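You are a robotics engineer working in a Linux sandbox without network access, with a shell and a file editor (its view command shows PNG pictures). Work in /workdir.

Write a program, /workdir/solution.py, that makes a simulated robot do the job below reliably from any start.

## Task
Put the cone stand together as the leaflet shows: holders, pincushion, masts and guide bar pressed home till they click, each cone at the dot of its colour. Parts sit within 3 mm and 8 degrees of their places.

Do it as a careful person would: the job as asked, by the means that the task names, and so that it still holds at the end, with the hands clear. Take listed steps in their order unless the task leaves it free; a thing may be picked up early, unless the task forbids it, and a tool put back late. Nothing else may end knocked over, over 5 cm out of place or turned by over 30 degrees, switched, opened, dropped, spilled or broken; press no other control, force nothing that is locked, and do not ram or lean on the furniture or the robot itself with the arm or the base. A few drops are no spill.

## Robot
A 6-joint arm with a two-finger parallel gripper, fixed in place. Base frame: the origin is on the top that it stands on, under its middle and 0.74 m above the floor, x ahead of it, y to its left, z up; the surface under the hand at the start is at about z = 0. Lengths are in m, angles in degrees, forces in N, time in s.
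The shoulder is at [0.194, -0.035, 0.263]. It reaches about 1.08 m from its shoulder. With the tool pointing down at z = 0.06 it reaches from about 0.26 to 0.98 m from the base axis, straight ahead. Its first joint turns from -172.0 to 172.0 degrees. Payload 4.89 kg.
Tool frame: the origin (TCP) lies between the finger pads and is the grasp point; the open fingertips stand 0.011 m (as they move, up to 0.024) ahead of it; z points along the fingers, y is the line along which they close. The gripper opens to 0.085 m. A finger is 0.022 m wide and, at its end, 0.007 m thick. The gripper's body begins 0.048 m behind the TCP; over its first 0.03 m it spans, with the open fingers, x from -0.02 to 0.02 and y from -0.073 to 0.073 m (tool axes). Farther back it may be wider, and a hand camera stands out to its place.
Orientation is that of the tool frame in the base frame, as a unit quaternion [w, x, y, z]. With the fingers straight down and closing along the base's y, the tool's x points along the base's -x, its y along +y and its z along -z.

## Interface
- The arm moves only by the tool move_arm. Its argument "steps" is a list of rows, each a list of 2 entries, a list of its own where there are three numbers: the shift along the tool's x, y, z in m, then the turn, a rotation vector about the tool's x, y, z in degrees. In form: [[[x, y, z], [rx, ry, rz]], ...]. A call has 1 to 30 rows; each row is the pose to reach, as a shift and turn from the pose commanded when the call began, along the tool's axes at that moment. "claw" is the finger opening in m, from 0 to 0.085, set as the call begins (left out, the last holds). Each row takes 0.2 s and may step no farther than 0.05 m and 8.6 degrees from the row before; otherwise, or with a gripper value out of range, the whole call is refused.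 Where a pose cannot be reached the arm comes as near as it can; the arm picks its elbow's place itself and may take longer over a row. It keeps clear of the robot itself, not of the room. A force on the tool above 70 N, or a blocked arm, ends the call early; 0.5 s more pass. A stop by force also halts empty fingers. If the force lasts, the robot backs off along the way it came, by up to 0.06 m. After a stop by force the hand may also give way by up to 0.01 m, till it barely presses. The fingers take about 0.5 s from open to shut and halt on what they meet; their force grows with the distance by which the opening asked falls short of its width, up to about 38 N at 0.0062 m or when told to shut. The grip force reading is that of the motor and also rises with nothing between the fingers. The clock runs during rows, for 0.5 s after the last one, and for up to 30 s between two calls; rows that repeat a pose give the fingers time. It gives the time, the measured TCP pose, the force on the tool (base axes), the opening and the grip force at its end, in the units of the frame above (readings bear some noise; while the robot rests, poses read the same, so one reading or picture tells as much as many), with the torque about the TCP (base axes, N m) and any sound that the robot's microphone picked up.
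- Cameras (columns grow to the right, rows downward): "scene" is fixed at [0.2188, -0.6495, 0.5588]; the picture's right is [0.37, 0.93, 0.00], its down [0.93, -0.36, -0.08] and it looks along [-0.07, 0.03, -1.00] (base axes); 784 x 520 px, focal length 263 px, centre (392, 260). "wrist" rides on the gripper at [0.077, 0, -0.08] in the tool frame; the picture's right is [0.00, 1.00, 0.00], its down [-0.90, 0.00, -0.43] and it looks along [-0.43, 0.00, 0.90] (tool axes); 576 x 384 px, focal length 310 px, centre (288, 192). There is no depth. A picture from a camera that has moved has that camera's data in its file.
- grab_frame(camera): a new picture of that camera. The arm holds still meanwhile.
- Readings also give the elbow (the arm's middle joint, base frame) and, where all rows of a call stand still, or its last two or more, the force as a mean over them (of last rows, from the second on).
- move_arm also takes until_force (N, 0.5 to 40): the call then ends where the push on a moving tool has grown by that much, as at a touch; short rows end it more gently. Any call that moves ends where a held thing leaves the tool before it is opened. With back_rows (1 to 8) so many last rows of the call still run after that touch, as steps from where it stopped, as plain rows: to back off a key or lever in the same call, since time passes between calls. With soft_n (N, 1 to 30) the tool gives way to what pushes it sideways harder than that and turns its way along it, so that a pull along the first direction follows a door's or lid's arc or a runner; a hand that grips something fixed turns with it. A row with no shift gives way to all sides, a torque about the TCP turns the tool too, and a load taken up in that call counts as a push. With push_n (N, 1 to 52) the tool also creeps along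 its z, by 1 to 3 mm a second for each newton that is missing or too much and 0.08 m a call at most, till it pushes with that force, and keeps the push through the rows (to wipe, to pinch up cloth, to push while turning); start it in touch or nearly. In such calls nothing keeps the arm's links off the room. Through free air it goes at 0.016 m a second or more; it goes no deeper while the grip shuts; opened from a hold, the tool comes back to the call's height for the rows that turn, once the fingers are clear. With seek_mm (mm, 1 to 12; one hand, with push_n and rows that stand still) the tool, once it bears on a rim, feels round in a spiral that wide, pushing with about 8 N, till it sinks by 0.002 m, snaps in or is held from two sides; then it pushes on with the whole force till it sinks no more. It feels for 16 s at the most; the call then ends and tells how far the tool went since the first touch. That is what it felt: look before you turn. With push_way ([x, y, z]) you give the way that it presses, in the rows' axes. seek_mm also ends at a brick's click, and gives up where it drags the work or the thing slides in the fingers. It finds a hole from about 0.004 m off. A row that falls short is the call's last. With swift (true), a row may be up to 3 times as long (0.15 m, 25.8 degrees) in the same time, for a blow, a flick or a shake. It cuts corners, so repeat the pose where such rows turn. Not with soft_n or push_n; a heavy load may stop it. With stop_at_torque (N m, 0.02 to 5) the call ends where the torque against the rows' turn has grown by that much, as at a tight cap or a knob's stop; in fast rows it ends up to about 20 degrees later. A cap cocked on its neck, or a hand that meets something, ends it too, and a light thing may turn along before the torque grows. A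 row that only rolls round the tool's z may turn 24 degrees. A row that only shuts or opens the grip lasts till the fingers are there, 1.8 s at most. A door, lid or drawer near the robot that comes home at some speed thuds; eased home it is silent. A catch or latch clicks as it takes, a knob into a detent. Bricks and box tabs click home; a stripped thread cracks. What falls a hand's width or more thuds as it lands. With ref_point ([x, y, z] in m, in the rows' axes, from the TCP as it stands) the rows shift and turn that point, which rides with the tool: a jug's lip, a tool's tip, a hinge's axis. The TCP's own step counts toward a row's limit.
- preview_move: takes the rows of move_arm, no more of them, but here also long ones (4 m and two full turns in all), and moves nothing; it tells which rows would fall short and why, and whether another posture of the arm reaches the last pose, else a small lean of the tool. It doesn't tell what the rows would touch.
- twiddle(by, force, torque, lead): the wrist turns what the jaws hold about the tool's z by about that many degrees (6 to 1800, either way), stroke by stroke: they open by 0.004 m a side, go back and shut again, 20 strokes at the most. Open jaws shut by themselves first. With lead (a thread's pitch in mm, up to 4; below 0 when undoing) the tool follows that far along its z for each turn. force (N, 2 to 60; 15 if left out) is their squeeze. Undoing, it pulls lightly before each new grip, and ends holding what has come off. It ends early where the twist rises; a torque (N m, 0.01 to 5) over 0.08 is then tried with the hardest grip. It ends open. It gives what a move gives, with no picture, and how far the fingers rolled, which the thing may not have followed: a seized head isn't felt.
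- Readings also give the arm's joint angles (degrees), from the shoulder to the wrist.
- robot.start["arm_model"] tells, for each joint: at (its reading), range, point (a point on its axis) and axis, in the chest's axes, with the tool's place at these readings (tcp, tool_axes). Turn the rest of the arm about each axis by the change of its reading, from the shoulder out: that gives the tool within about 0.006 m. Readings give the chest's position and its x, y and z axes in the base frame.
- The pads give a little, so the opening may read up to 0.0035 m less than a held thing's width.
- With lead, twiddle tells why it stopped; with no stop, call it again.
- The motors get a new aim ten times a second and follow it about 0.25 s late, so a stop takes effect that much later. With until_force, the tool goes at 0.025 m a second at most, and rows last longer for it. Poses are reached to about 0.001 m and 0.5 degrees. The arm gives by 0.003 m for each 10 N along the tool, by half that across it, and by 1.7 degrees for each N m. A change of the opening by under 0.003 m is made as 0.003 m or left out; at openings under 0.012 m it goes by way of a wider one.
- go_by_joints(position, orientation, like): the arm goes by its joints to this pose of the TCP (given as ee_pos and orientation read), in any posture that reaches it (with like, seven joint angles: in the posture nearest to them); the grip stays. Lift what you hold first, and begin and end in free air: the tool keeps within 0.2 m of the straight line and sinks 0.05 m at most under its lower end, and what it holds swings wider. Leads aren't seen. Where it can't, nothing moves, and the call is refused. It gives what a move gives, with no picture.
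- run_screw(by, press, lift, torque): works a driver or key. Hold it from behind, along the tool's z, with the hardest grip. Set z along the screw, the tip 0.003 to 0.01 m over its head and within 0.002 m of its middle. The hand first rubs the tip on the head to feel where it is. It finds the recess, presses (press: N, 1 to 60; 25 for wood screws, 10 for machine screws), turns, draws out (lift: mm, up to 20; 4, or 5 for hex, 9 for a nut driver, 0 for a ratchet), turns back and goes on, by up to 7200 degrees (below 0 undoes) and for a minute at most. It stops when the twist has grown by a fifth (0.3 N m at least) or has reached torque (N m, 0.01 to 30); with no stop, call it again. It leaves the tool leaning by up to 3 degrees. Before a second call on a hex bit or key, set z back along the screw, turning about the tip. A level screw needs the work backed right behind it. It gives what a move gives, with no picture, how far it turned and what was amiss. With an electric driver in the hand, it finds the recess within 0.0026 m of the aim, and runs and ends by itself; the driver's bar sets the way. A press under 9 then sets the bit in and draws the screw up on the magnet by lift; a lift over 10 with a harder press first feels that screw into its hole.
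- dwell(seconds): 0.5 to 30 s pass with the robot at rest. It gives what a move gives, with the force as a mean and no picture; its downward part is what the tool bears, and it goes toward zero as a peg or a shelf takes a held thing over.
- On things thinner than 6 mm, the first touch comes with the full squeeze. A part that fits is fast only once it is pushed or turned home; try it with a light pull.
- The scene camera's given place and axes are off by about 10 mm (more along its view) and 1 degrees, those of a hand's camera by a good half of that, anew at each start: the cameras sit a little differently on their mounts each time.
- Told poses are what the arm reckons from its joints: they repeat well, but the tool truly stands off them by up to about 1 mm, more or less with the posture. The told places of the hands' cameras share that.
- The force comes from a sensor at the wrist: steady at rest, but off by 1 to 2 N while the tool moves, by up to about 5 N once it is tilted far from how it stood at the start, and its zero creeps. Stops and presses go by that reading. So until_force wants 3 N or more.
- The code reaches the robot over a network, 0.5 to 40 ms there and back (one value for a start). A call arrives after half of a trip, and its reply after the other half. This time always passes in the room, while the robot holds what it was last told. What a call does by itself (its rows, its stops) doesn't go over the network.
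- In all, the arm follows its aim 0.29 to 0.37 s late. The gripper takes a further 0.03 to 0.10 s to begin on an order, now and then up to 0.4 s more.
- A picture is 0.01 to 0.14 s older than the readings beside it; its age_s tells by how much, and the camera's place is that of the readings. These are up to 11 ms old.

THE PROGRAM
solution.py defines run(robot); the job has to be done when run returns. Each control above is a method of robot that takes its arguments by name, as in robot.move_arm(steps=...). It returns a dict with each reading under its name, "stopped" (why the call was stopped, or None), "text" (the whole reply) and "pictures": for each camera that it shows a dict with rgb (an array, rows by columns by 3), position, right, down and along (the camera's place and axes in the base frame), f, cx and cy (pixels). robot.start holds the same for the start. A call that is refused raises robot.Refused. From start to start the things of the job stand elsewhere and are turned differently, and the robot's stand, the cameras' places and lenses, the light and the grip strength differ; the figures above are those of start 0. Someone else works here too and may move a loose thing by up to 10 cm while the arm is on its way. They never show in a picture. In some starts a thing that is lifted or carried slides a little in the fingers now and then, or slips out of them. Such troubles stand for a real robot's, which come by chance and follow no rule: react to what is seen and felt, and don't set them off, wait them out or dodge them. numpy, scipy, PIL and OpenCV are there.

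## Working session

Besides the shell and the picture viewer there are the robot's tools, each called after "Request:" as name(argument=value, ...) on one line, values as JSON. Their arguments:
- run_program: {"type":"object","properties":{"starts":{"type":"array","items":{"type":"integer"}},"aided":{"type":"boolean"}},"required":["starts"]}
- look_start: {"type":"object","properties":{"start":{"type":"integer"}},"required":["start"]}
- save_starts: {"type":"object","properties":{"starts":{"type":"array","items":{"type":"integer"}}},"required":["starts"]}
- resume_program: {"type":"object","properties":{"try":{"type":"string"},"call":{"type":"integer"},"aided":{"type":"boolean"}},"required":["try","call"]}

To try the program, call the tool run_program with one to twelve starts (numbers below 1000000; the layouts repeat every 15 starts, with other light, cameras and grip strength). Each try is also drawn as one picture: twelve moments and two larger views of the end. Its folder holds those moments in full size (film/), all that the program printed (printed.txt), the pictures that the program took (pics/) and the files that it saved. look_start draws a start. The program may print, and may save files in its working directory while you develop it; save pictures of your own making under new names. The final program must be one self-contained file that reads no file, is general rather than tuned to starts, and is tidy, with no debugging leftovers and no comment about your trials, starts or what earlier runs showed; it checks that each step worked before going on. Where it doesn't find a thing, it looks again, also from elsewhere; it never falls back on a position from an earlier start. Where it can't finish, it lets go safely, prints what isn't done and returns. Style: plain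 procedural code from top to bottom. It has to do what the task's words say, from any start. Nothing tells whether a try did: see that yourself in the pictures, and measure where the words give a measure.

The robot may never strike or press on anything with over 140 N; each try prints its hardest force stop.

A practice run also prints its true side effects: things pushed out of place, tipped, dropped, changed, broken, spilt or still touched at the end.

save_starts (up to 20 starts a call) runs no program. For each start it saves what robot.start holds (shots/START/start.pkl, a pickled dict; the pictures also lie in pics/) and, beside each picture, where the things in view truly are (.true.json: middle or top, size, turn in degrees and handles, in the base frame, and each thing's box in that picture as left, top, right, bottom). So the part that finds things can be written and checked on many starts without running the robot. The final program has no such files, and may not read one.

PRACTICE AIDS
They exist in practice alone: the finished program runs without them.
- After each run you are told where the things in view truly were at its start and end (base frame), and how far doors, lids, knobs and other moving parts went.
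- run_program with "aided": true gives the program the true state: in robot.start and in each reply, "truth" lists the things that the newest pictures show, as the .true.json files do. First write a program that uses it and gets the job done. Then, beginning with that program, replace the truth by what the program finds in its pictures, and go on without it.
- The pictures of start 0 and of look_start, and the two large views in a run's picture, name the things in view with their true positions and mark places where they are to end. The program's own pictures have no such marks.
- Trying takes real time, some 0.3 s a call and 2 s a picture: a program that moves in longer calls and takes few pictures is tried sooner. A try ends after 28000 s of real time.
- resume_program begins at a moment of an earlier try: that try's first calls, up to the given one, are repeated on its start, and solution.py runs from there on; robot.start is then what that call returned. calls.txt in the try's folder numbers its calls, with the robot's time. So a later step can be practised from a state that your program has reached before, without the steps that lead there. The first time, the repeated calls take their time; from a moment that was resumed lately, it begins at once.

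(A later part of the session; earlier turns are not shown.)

```bash
cd /workdir/dev && cat m4*.py m5*.py
```

```text
# ---------------------------------------------------------------- pictures
# A pixel's hue is its warmth, its red against green and its lightness, on a log scale and counted from the table mat's.
# A colour is one or more boxes of such hues.

HUE = np.array([[0.55, 0.28, -0.83], [0.83, -1.38, 0.55], [1 / 3, 1 / 3, 1 / 3]], np.float32)
COLOURS = {'mat': [((-0.08, 0.04), (-0.04, 0.04), (-0.8, 0.35))],
           'wood': [((0.28, 0.5), (0.14, 0.25), (-0.8, 0.7))],
           'brown': [((0.3, 0.75), (0.29, 0.5), (-1.2, 0.3)), ((0.25, 0.7), (0.2, 0.5), (-1.3, -0.4))],
           'grey': [((-0.15, 0.06), (0.17, 0.28), (-1.0, 0.33))],
           'white': [((0, 0.13), (0.15, 0.26), (0.2, 1.2))],
           'pale': [((0.03, 0.22), (0.16, 0.27), (-0.35, 1.2))],
           'black': [((-0.25, 0.05), (0.17, 0.3), (-2, 0.3)), ((-0.25, 0.22), (0.17, 0.3), (-2, -0.7))],
           'red': [((0.36, 0.75), (0.85, 1.4), (-1.6, -0.2))],
           'yellow': [((0.8, 1.5), (-0.5, -0.1), (-1.2, 0.5))],
           'green': [((-0.2, 0.15), (-0.8, -0.42), (-1.5, -0.1))],
           'blue': [((-0.95, -0.45), (0.15, 0.42), (-1.5, 0))],
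           'pink': [((0.1, 0.31), (0.75, 1.1), (-0.9, 0.45))],
           'dark green': [((-0.2, 0.3), (-0.3, -0.11), (-1.2, 0.5)), ((-0.05, 0.33), (-0.3, 0.06), (-1.2, -0.45))]}


def hue_of(rgb):
    hue = np.log(rgb + 4) @ HUE.T - S['mat']
    hue[..., 0] += 0.2 * np.minimum(hue[..., 2] + 0.1, 0)       # shade is warmer than light
    return hue


def likeness(hue, colour):
    """How well hues fit a colour, from 0 to 1."""
    best = 0
    for box in COLOURS[colour]:
        off = sum((np.maximum(np.maximum(low - hue[..., k], hue[..., k] - high), 0) / soft) ** 2
                  for k, ((low, high), soft) in enumerate(zip(box, (0.06, 0.05, 0.15))))
        best = np.maximum(best, np.exp(-off))
    return best


def mat_hue(views):
    """The hue of the green mat, which fills much of these views, as their camera renders it."""
    hues = np.vstack([(np.log(cv2.GaussianBlur(view['rgb'], (0, 0), 1.5)[::5, ::5] + 4) @ HUE.T).reshape(-1, 3) for view in views])
    inside = (hues[:, 1] < -0.1) & (hues[:, 2] > 3.7)
    for _ in range(4):
        if not inside.any():
            raise Trouble('the table is not in sight')
        inside = (np.abs(hues - np.median(hues[inside], 0)) < [0.08, 0.06, 0.6]).all(1)
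    return np.median(hues[inside], 0)


def colour_map(view, colour):
    """The likeness of a view's pixels to a colour; NaN where the fingers hide the view."""
    if colour not in view['maps']:
        like = likeness(hue_of(cv2.GaussianBlur(view['rgb'], (0, 0), 0.8)), colour)
        view['maps'][colour] = np.where(view['clear'], like, np.nan).astype(np.float16)
    return view['maps'][colour]


def camera_pose(picture):
    """The camera's pose as told: x to the picture's right, y down, z along its view."""
    axes = np.array([picture['right'], picture['down'], picture['along']], float).T
    return pose(picture['position'], Rotation.from_matrix(axes).as_matrix())


def camera(view):
    return view['tool'] @ S['mount']


def pixels(view, seen):
    """Where points, given in the camera's axes, fall in the picture."""
    return seen[..., :2] / np.maximum(seen[..., 2:], 1e-3) * view['f'] + view['centre']


def project(view, points):
    return pixels(view, apply(inverse(camera(view)), points))


def pick_pixels(image, uv, outside):
    u, v = np.moveaxis(np.rint(uv).astype(int), -1, 0)
    height, width = image.shape
    return np.where((u > 1) & (v > 1) & (u < width - 2) & (v < height - 2), image[v.clip(0, height - 1), u.clip(0, width - 1)], outside)


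def clear_of_fingers(view, opening):
    """The pixels of a picture of the hand's camera that the fingers leave free."""
    clear = np.ones(view['rgb'].shape[:2], np.uint8)
    tip, y = fingertip(opening), opening / 2

    def rim(half_width, inner, outer, z):
        return list(itertools.product((-half_width, half_width), (inner, outer), [z]))

    pad = rim(0.011, y - 0.0005, y + 0.008, tip) + rim(0.011, y - 0.0005, y + 0.008, tip - 0.038)
    finger = rim(0.008, y + 0.005, y + 0.015, tip - 0.014) + rim(0.014, y + 0.003, y + 0.024, tip - 0.036)
    links = rim(0.018, y + 0.003, y + 0.02, tip - 0.04) + rim(0.018, 0.008, 0.072, -0.062)
    for side, points in itertools.product((1, -1), (pad, finger, links)):
        uv = pixels(view, apply(inverse(S['mount']), np.array(points) * [1, side, 1]))
        cv2.fillConvexPoly(clear, cv2.convexHull(np.rint(uv).astype(np.int32)), 0)
    return cv2.erode(clear, np.ones((5, 5) if S['calibrated'] else (25, 25), np.uint8)) > 0


def as_view(picture, opening=None):
    """A picture with the tool's pose that it was taken from; no opening is given where it shows no fingers."""
    view = dict(rgb=np.asarray(picture['rgb'], np.float32), f=picture['f'], centre=np.array([picture['cx'], picture['cy']]) - 0.5,
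                tool=camera_pose(picture) @ inverse(S['told mount']), maps={})
    view['clear'] = np.ones(view['rgb'].shape[:2], bool) if opening is None else clear_of_fingers(view, opening)
    return view


def behind(eye, points, shape, T, but=None):
    """Which points a shape hides from the eye; its solid number `but` does not count."""
    hidden = np.zeros(len(points), bool)
    _, centre, radius = bounds(shape)
    eye, points = apply(inverse(T), eye), apply(inverse(T), points)
    rays = points - eye
    if not len(points) or np.linalg.norm(np.cross(unit(rays), centre - eye), axis=1).min() > radius:
        return hidden
    for k, (_, planes, _) in enumerate(hulls(shape)):
        if planes is not None and k != but:
            rate = rays @ planes[:, :3].T + 1e-12
            share = -(planes[:, :3] @ eye + planes[:, 3]) / rate
            enter, leave = np.where(rate < 0, share, 0).max(1), np.where(rate > 0, share, 9).min(1)
            hidden |= (enter < leave) & ((1 - enter) * np.linalg.norm(rays, axis=1) > 0.001)
    return hidden


def in_sight(view, points, thing=None):
    """Which points lie in the picture, hidden neither by the fingers nor by another thing."""
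    seen = pick_pixels(view['clear'], project(view, points), False)
    for other in others(thing):
        if 'board' not in other['shape'] and not (other['shape'] == 'base' and points[:, 2].min() < 0.05):
            seen[seen] = ~behind(camera(view)[:3, 3], points[seen], other['shape'], other['T'])
    return seen


def outline(view, thing, T, wanted, most=120):
    """For each wanted solid of a thing at pose T: its colour, and points and outward normals along its edge in the view."""
    to_camera = inverse(camera(view)) @ T
    eye = inverse(to_camera)[:3, 3]
    for number, (points, _, colour) in enumerate(hulls(thing['shape'])):
        seen = apply(to_camera, points)
        if colour == 'tenon':       # it shows only on a part that lies
            colour = hulls(thing['shape'])[0][2] if T[2, 2] < 0.8 else None
        if colour is None or ('marks' if colour in MARKS else 'solids') not in wanted or seen[:, 2].min() < 0.02:
            continue
        uv = pixels(view, seen)
        ring = cv2.convexHull(uv.astype(np.float32), returnPoints=False)[:, 0]
        ring = np.r_[ring, ring[0]]
        along = np.r_[0, np.cumsum(np.linalg.norm(np.diff(uv[ring], axis=0), axis=1))]
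        count = int(np.clip(along[-1] / (2 if colour in MARKS else 4), 4, most))
        at = (np.arange(count) + 0.5) * along[-1] / count
        k = np.clip(np.searchsorted(along, at) - 1, 0, len(ring) - 2)
        share = ((at - along[k]) / (along[k + 1] - along[k] + 1e-9))[:, None]
        edge = points[ring[k]] * (1 - share) + points[ring[k + 1]] * share
        normals = unit(uv[ring[k + 1]] - uv[ring[k]])[:, ::-1] * [1, -1]
        free = ~behind(eye, edge, thing['shape'], np.eye(4), number)
        if free.any():
            yield thing.get('colour') if colour == 'thread' else colour, edge[free], normals[free]


def edges(view, thing, reach, wanted):
    """Look across a thing's outline, this many pixels each way, for its edge in the picture.

    Gives the outline's points and normals, the pixels of the edge, how sure each is, and how far off it lies."""
    found = [np.zeros((0, 9))]
    for colour, points, normals in outline(view, thing, thing['T'], wanted):
        seen = in_sight(view, apply(thing['T'], points), thing)
        points, normals = points[seen], normals[seen]
        if not len(points):
            continue
        uv = project(view, apply(thing['T'], points))
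        steps = np.arange(-2 * reach - 4, 2 * reach + 5) / 2
        across = uv[:, None] + normals[:, None] * steps[:, None]
        along = (normals[:, ::-1] * [1, -1])[:, None]
        rgb = sum(cv2.remap(view['rgb'], (across + along * s).astype(np.float32), None, cv2.INTER_LINEAR, borderMode=cv2.BORDER_REPLICATE)
                  for s in (-1, 0, 1)) / 3
        slope = np.linalg.norm(rgb[:, 6:-2] - rgb[:, 2:-6], axis=2)
        inner, outer = rgb[:, :-8], rgb[:, 8:]
        if colour in MARKS:
            change = np.log((outer.min(2) + 10) / (inner.min(2) + 10)) * (2 if colour == 'dark' else -2)
        else:
            change = likeness(hue_of(inner), colour) - 0.7 * likeness(hue_of(outer), colour)
        sure = change.clip(0.05, 1) * np.minimum(slope / (0.12 * (inner + outer).mean(2) + 8), 1) * pick_pixels(view['clear'], across[:, 4:-4], 0)
        peak = (slope[:, 1:-1] >= slope[:, :-2]) & (slope[:, 1:-1] > slope[:, 2:])
        k = (peak * (sure * slope ** 0.3 * np.exp(-0.7 * (steps[4:-4] / reach) ** 2))[:, 1:-1]).argmax(1) + 1
        rows = np.arange(len(k))
        before, top, after = slope[rows, k - 1], slope[rows, k], slope[rows, k + 1]
        off = steps[4:-4][k] + 0.25 * ((after - before) / np.maximum(2 * top - before - after, 1e-3)).clip(-1, 1)
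        found.append(np.c_[points, normals, uv + normals * off[:, None], sure[rows, k] * peak[rows, k - 1], off])
    found = np.vstack(found)
    return found[:, :3], found[:, 3:5], found[:, 5:7], found[:, 7], found[:, 8]


def support(thing, views, wanted=('solids', 'marks')):
    """The share of a thing's outline that the views bear out; what is hidden counts a little against it."""
    sure, off = np.concatenate([edges(view, thing, 3, wanted)[3:] for view in views], 1)
    whole = sum(len(points) for view in views for _, points, _ in outline(view, thing, thing['T'], wanted))
    return (sure * np.exp(-(off / 1.5) ** 2)).sum() / (0.7 * len(sure) + 0.3 * whole + 10)


def fit(thing, views, reaches, slack, axes=np.eye(3), wanted=('solids', 'marks')):
    """Move a thing till its outline lies on the edges in the views.

    slack tells how far it may be off: shifts in mm, then turns in degrees, along the axes. Six more numbers free the camera's mount too."""
    slack = np.array(slack) * np.resize(np.repeat([0.001, np.pi / 180], 3), len(slack))
    frame, mount = pose(middle(thing), axes), S['mount']
    local = inverse(frame) @ thing['T']
    x = np.zeros(len(slack))

    def poses(x):
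        return nudged(frame, x[:6]) @ local, nudged(mount, x[6:]) if len(x) > 6 else mount

    def misfit(x):
        T, lens = poses(x)
        return np.concatenate([((pixels(view, apply(inverse(view['tool'] @ lens) @ T, points)) - uv) * normals).sum(1)
                               for view, (points, normals, uv, _, _) in zip(views, found)])

    for reach in reaches:
        found = [edges(view, thing, reach, wanted) for view in views]
        sure = np.concatenate([f[3] for f in found])
        slopes = np.stack([misfit(x + 1e-5 * e) - misfit(x) for e in np.eye(len(x))], 1) / 1e-5
        for _ in range(4):
            miss = misfit(x)
            weighted = slopes * (0.2 * sure / (1 + (miss * 3.5 / reach) ** 2) ** 2)[:, None]
            x = x - np.linalg.solve(weighted.T @ slopes + np.diag(slack ** -2.), weighted.T @ miss + x / slack ** 2)
        thing['T'], S['mount'] = poses(x)


def grain_of(shape):
    """The step of a search for this shape."""
    return 0.012 if shape not in PARTS else 0.005 if shape == 'cone' else 0.003


def grid(low, high, step):
    return np.stack(np.meshgrid(np.arange(low[0], high[0] + 1e-6, step), np.arange(low[1], high[1] + 1e-6, step), [0.]), -1)[:, :, 0]


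def covered(view, things, spread):
    """The pixels of a view that these things cover, and a rim around them."""
    mask = np.zeros(view['clear'].shape, np.uint8)
    for thing in things:
        for points, planes, _ in hulls(thing['shape']):
            seen = apply(inverse(camera(view)) @ thing['T'], points)
            if planes is not None and seen[:, 2].min() > 0.02:
                cv2.fillConvexPoly(mask, cv2.convexHull(np.rint(pixels(view, seen)).astype(np.int32)), 1)
    return cv2.dilate(mask, np.ones((spread, spread), np.uint8)) > 0


def likely_spots(thing, views, count, near=None, radius=1.3):
    """Places where the views agree on a patch of the thing's colour and about its size."""
    shape = thing['shape']
    colours = [thing.get('colour') or SHAPES[shape][0][3]] + ['brown'] * (shape == 'pincushion')
    step = 1.5 * grain_of(shape)
    width = np.sort(np.ptp(hulls(shape)[0][0], axis=0))[1]
    margin = 0.05 + width / 2
    low, high = (S['table box'] if near is None else near[:2] + [[-radius], [radius]]) + [[-margin], [margin]]
    spots = grid(low, high, step)
    heights = {round(apply(resting(shape, turn('x', a) @ turn('y', b)), bounds(shape)[1])[2], 2) for a, b in RESTS[shape]}
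    known = [other for other in others(thing) if 'board' not in other['shape'] and (other['shape'] != 'base' or near is None)]
    maps = [np.where(covered(view, known, 3), np.nan, np.max([colour_map(view, c) for c in colours], 0)) for view in views]
    peaks = []
    for height in heights:
        points = spots + UP * (height + 0.006 * (shape in PARTS))
        like = np.array([pick_pixels(image, project(view, points), np.nan) for view, image in zip(views, maps)], np.float32)
        votes = np.nansum(like, 0) / (np.isfinite(like).sum(0) + 0.4).astype(np.float32)
        votes = cv2.GaussianBlur(votes, (0, 0), 0.25 * width / step) - 0.8 * cv2.GaussianBlur(votes, (0, 0), (1.2 * width + 0.01) / step)
        top = (votes == cv2.dilate(votes, np.ones((5, 5)))) & (votes > 0.04) & (inside_table(points) > -margin)
        peaks += list(zip(votes[top], points[top]))
    chosen = []
    for _, point in sorted(peaks, key=lambda peak: -peak[0]):
        taken = any(distance_to(other, point) < 0.002 for other in others(thing) if (other['shape'] in PARTS) == (shape in PARTS))
        too_far = near is not None and np.linalg.norm(point[:2] - near[:2]) > radius
        if not taken and not too_far and all(np.linalg.norm(point[:2] - p[:2]) > 3 * grain_of(shape) for p in chosen):
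            chosen.append(point)
        if len(chosen) == count:
            break
    return chosen


def guesses(thing, views, spot):
    """Try the thing's rests in all headings around a spot; the best of each rest as (score, pose)."""
    shape = thing['shape']
    grain, radius = grain_of(shape), bounds(shape)[2]
< truncated lines 282-291 >
... = shifted(resting(shape, turn('z', yaw) @ turn('x', about_x) @ turn('y', about_y)), spot * [1, 1, 0])
            total, count = np.zeros(len(shifts)), np.zeros(len(shifts))
            for view in views:
                to_camera = inverse(camera(view))
                for colour, points, normals in outline(view, thing, T, ['solids'], 28):
                    seen = apply(to_camera @ T, points) + (shifts @ to_camera[:3, :3].T)[:, None]
                    uv, probe = pixels(view, seen), normals * grain * view['f'] / seen[..., 2:]
                    like = colour_map(view, colour)
                    step = pick_pixels(like, uv - probe, np.nan).astype(np.float32) - pick_pixels(like, uv + probe, np.nan)
                    weight = 0.4 if colour == 'pale' and shape == 'cone' else 1
                    total, count = total + weight * np.nansum(step, 1), count + weight * np.isfinite(step).sum(1)
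            score = total / (count + (12 if shape in PARTS else 80))
            tried.append((score.max(), yaw, shifted(T, shifts[score.argmax()])))
        tried.sort(key=lambda t: -t[0])
        best += tried[:1] + [t for t in tried if abs((t[1] - tried[0][1] + 180) % 360 - 180) > 60][:1]
    return [(score, T) for score, _, T in best]


def tilt_of(T):
    return angle(T[:3, 2], UP)


def leans(part):
    """Whether a part is tilted as it could only be by leaning on something."""
    return all(abs(tilt_of(part['T']) - sum(rest)) > 5 for rest in [(0, 0)] + STEADY[part['shape']])


def settle(thing, views, reaches=(8, 5, 3, 2)):
    """Fit a thing that rests on the table; one that is nearly upright is taken to be upright."""
    if thing['shape'] in PARTS:
        fit(thing, views, reaches, [10, 10, 4, 8, 8, 15])
        if tilt_of(thing['T']) > 5:
            return
        frame = pose(middle(thing))
        thing['T'] = frame @ pose([0, 0, 0], swing(thing['T'][:3, 2], UP)) @ inverse(frame) @ thing['T']
        fit(thing, views, reaches[-2:], [5, 5, 3, 0.01, 0.01, 10])
    else:
        fit(thing, views, reaches, [20, 20, 0.1, 0.01, 0.01, 8], wanted=['solids'])


def locate(thing, views, near=None, radius=1.3, count=4):
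    """Search the views for a thing, anywhere on the table or near a place. Sets its best pose and gives that pose's support."""
    tried, last = [], thing['T']
    for spot in likely_spots(thing, views, count, near, radius):
        good = [view for view in views if thing['shape'] not in PARTS or in_sight(view, spot[None], thing)[0]]
        good = sorted(good, key=lambda view: np.linalg.norm(camera(view)[:3, 3] - spot))[:4 if thing['shape'] in PARTS else 9]
        if good:
            tried += [(score, T, good) for score, T in guesses(thing, good, spot)]
    tried.sort(key=lambda t: -t[0])
    tried = [t for t in tried[:6] if t[0] > 0.55 * tried[0][0]]
    if thing['shape'] in PARTS:     # it may be where it was, or have fallen into a seat there
        tried += [(0, T, views) for T in [last] + seats_below(thing) if T is not None]
    best = (0.3 if thing['shape'] in PARTS else 0.1, None)
    for score, T, good in tried:
        thing['T'] = T
        settle(thing, good, (6, 4, 3, 2) if thing['shape'] in PARTS else (14, 10, 8))
        merit = support(thing, good) - 0.04 * leans(thing) if thing['shape'] in PARTS else score
        clash = any(distance_to(other, middle(thing)) < 0 for other in others(thing)) and seat_under(thing) is None
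        if merit > best[0] and not clash:
            best = (merit, thing['T'])
    thing['T'] = best[1]
    return 0 if best[1] is None else best[0]


# ---------------------------------------------------------------- looking around

def look():
    """A new view from the hand's camera, in which a held part counts as hiding what is behind it."""
    view = as_view(S['robot'].grab_frame(camera='wrist')['pictures']['wrist'], S['width'])
    if S['held']:
        view['clear'] &= ~covered(view, [dict(S['held'], T=view['tool'] @ S['held']['grip'])], 21)
    return view


def loose_parts():
    return [thing for thing in S['things'] if thing['shape'] in PARTS and 'seat' not in thing and thing is not S['held']]


def note_table(views):
    """Take the table to be what the mat spans in these views, and in earlier ones."""
    spots = grid([-1.3, -1.3], [1.3, 1.3], 0.01)
    like = np.array([pick_pixels(colour_map(view, 'mat'), project(view, spots), np.nan) for view in views], np.float32)
    votes = np.nansum(like, 0) / (np.isfinite(like).sum(0) + 0.01)
    mat = cv2.morphologyEx((votes > 0.5).astype(np.uint8), cv2.MORPH_OPEN, np.ones((2, 2), np.uint8))
    count, labels, stats, _ = cv2.connectedComponentsWithStats(cv2.dilate(mat, np.ones((5, 5), np.uint8)))
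    if count < 2:
        raise Trouble('the table is not in sight')
    points = spots[(labels == 1 + stats[1:, cv2.CC_STAT_AREA].argmax()) & (mat > 0)][:, :2]
    S['table'], S['table box'] = ConvexHull(points).equations, np.array([points.min(0), points.max(0)])


def view_pose(target, azimuth, elevation, distance):
    """Tool poses from which the hand's camera looks at the target, along this azimuth and this far down."""
    R = turn('z', azimuth) @ turn('y', elevation + angle(S['mount'][:3, 2], UP) - 90) @ DOWN
    offset = S['mount'][:3, 3] + S['mount'][:3, 2] * distance[:, None]
    return pose(target - (R @ offset[..., None])[..., 0], R)


def would_see(T, points, thing=None):
    """Which points the hand's camera would show with the tool at T."""
    return in_sight(dict(S['first view'], tool=T), points, thing)


def survey(near=None, radius=1.3, most=10):
    """Take pictures from above till each place on the table, or near a point on it, is in two or three of them."""
    spots = grid(*(S['table box'] + [[-0.04], [0.04]]), 0.04).reshape(-1, 3) + 0.03 * UP
    spots = spots[(inside_table(spots) > -0.05) & (distance_to(named('robot stand'), spots) > 0.02)]
    if near is not None:
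        spots = spots[np.argsort(np.linalg.norm(spots - near, axis=1))[:int(np.pi * (radius / 0.04) ** 2)]]
    rng = S['rng']
    T = view_pose(spots[rng.integers(len(spots), size=700)], rng.uniform(0, 360, 700), rng.uniform(60, 85, 700), np.full(700, 0.45))
    T[:, 2, 3] = 0.36 if near is None else 0.28
    T = T[roomy(T, 0.03)][:150]
    lens = (T @ S['mount'])[:, :3, 3]
    seen = np.array([would_see(t, spots) for t in T]).reshape(len(T), -1) * (np.linalg.norm(spots - lens[:, None], axis=2) < 0.62)
    chosen, count = [], np.zeros(len(spots))
    while len(chosen) < min(most, len(T)) and (len(chosen) < 3 or (count < 2)[seen.any(0)].mean() > 0.02):
        fresh = np.min([np.linalg.norm(lens - lens[k], axis=1) for k in chosen] + [np.full(len(T), 0.15)], 0)
        chosen.append(np.argmax(seen @ 0.3 ** count * fresh))
        count += seen[chosen[-1]]
    views = []
    while chosen:
        k = min(chosen, key=lambda k: effort(T[k]))
        chosen.remove(k)
        if visit(T[k]):
            views.append(look())
    if not views:
        raise Trouble('there is no place to look from')
    return views


def close_views(target, points, thing, count, distance):
    """Take pictures of a thing's points from near by, each from another side."""
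    azimuth, elevation, far = np.array(list(itertools.product(np.arange(0, 360, 20) + S['rng'].uniform(0, 20), (82, 66, 52), (1, 1.25, 1.6)))).T
    T = view_pose(target, azimuth, elevation, far * distance)
    good = roomy(T, 0.02)
    T, far = T[good], far[good]
    merit = np.array([would_see(t, points, thing).mean() for t in T]) - 0.3 * far
    rays = unit((T @ S['mount'])[:, :3, 3] - target)
    views, apart, turned = [], np.full(len(T), 45.), np.full(len(T), 90.)
    while len(views) < count and (merit > -1).any():
        k = np.argmax(merit + apart / 60 + (count > 2) * turned / 200 - 0.15 * effort(T))
        merit[k] = -9
        if visit(T[k]):
            views.append(look())
            apart = np.minimum(apart, np.degrees(np.arccos((rays @ rays[k]).clip(-1, 1))))
            turned = np.minimum(turned, np.degrees(np.arccos((T[:, :3, 0] @ T[k, :3, 0]).clip(-1, 1))))
    if not views:
        raise Trouble('there is no place to look from')
    return views


def base_marks():
    return np.array([(x, DOT_Y, PLATE_TOP) for x in PIN_X] + [SLOT_SEAT, ROUND_SEAT])


def move_with_base():
    for thing in S['things']:
        if 'seat' in thing:
            thing['T'] = named('base')['T'] @ thing['seat']


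def base_views(count):
    base = named('base')
    both_ways = np.vstack([base_marks(), base_marks() * [-1, -1, 1]]) + 0.002 * UP
    return close_views(apply(base['T'], PLATE_TOP * UP), apply(base['T'], base_marks() if S['calibrated'] else both_ways), base, count, 0.25)


def measure_base(views):
    """Find the base in these views, then measure it from near by. The first time this also gives the camera's true place."""
    base, last, mount = named('base'), named('base')['T'], S['mount']
    for thing in S['things']:
        if 'seat' in thing:
            thing['T'] = None
    try:
        if locate(base, views) < 0.2:
            raise Trouble('the base is not in sight')
        if last is not None and base['T'][:3, 0] @ last[:3, 0] < 0:
            base['T'] = base['T'] @ pose([0, 0, 0], turn('z', 180))
        move_with_base()
        close, lens = (base_views(3), []) if S['calibrated'] else (base_views(6), [8, 8, 8, 1, 1, 1])
        fit(base, views + close, (25, 16, 10, 6, 4), [20, 20, 0.3, 0.01, 0.01, 8] + lens, wanted=['solids'])
        either = [dict(base, T=base['T'] @ pose([0, 0, 0], turn('z', flip))) for flip in (0, 180)]
        base['T'] = None
        base['T'] = max(either, key=lambda guess: support(guess, close, ['marks']))['T']
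        move_with_base()
        fit(base, close, (5, 3, 2, 2), [5, 5, 0.3, 0.01, 0.01, 2] + lens, wanted=['marks'])
        if support(base, close, ['marks']) < (0.3 if S['calibrated'] else 0.6):
            raise Trouble('the marks on the base were not made out')
    except Trouble:
        base['T'], S['mount'] = last, mount
        raise
    finally:
        move_with_base()
    return close


def base_stayed(views):
    """Whether the base's marks, as far as these views show them, are where they should be. If so its place is brought up to date."""
    base = named('base')
    before = base['T']
    views = [view for view in views if np.linalg.norm(camera(view)[:3, 3] - before[:3, 3]) < 0.45]
    if sum(len(edges(view, base, 3, ['marks'])[0]) for view in views) < 12:
        return True
    fit(base, views, (5, 3, 2), [1.5, 1.5, 0.1, 0.01, 0.01, 0.3], wanted=['marks'])
    sure, off = np.concatenate([edges(view, base, 3, ['marks'])[3:] for view in views], 1)
    if (sure * np.exp(-(off / 2) ** 2)).sum() < 0.25 * len(sure):
        base['T'] = before
        return False
    move_with_base()
    return True


def find_base_anew():
    return measure_base(survey(middle(named('base')), 0.25, 5))


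def check_base():
    """Make sure of the base's place from near by, and give the views of it."""
    views = base_views(3)
    return views if base_stayed(views) else find_base_anew()


def dot_colours(views):
    """The colours of the base's dots, in the order of the pins."""
    base, hues = named('base'), []
    for dot in apply(base['T'], base_marks()[:4]):
        places = [(view, np.rint(project(view, dot)).astype(int)) for view in views if in_sight(view, dot[None], base)[0]]
        if not places:
            raise Trouble('a dot on the base was not seen')
        hues.append(np.median([hue_of(view['rgb'][v - 1:v + 2, u - 1:u + 2].mean((0, 1))) for view, (u, v) in places], 0))

    def agreement(hue, colour):
        white = np.mean(COLOURS['white'][0], 1)
        return unit((hue - white)[:2]) @ unit((np.mean(COLOURS[colour][0], 1) - white)[:2])

    return max(itertools.permutations(CONE_COLOURS), key=lambda order: sum(map(agreement, hues, order)))


def learn_table(scene):
    """Find the table, the leaflet, the base, the parts and their boards."""
    S['mat'], S['mount'], S['calibrated'] = mat_hue([scene]), S['told mount'], False
    note_table([scene])
    views = survey()
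    S['mat'] = mat_hue(views)
    note_table(views)
    leaflet = named('leaflet')
    if not locate(leaflet, views):
        views += survey()
        locate(leaflet, views)
    close = measure_base(views)
    S['dots'], S['calibrated'] = dot_colours(close), True
    for view in views + close + [S['first view']]:
        view.update(clear=clear_of_fingers(view, OPEN), maps={})
    note_table(views + close)
    if leaflet['T'] is not None:
        settle(leaflet, views, (14, 10, 6))
    for count, thing in itertools.product((4, 20), loose_parts()):
        if thing['T'] is None:
            locate(thing, views + close, count=count)
    boards = [thing for thing in S['things'] if thing['name'] == 'board' and locate(thing, views)]
    masts = [middle(thing) for thing in others() if thing['shape'] in ('lower mast', 'upper mast', 'guide bar')]
    if boards and masts:
        board = min(boards, key=lambda board: np.linalg.norm(middle(board) - np.median(masts, 0)))
        board['shape'] = 'mast board'
        settle(board, views, (10, 6, 4))


def refresh(views, place):
    """Bring the loose parts around a place up to date with new views."""
    for thing in loose_parts():
        last = thing['T']
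        if last is None:
            locate(thing, views, place, 0.15, 2)
            continue
        centre = middle(thing)
        good = [view for view in views if in_sight(view, centre[None], thing)[0]]
        if len(good) > 1 and np.linalg.norm(centre - place) < 0.18 and not locate(thing, good, centre, 0.02, 1):
            if not locate(thing, views, centre, 0.13, 2):
                thing['T'] = last


def views_of(part):
    set_fingers(OPEN)
    return close_views(middle(part), apply(part['T'], skin(part['shape'], 0.02)), part, 2, 0.25 if part['shape'] == 'guide bar' else 0.2)


def study(part):
    """Measure a loose part and its neighbours from near by; search for it where it has gone."""
    for radius in (0, 0.16, 0.3, 1.3, 1.3):
        near = part.get('seen') if radius < 1 else None
        if radius and (near is not None or radius > 1):
            views = survey(near, radius, 4 if radius < 1 else 10)
            part['T'] = None
            if not base_stayed(views):
                check_base()
            for thing in loose_parts():
                if thing['T'] is None:
                    locate(thing, views, near, radius + 0.05, 6)
        for _ in range(2):
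            if part['T'] is not None:
                part['seen'] = middle(part)
                views = views_of(part)
                refresh(views, part['seen'])
                if np.linalg.norm(middle(part) - part['seen']) < 0.03:
                    if locate(part, views, middle(part), 0.02, 2) > 0.4:
                        return
                    break
    part['failures'] += 2
    raise Trouble(f"the {part['name']} cannot be found")
```

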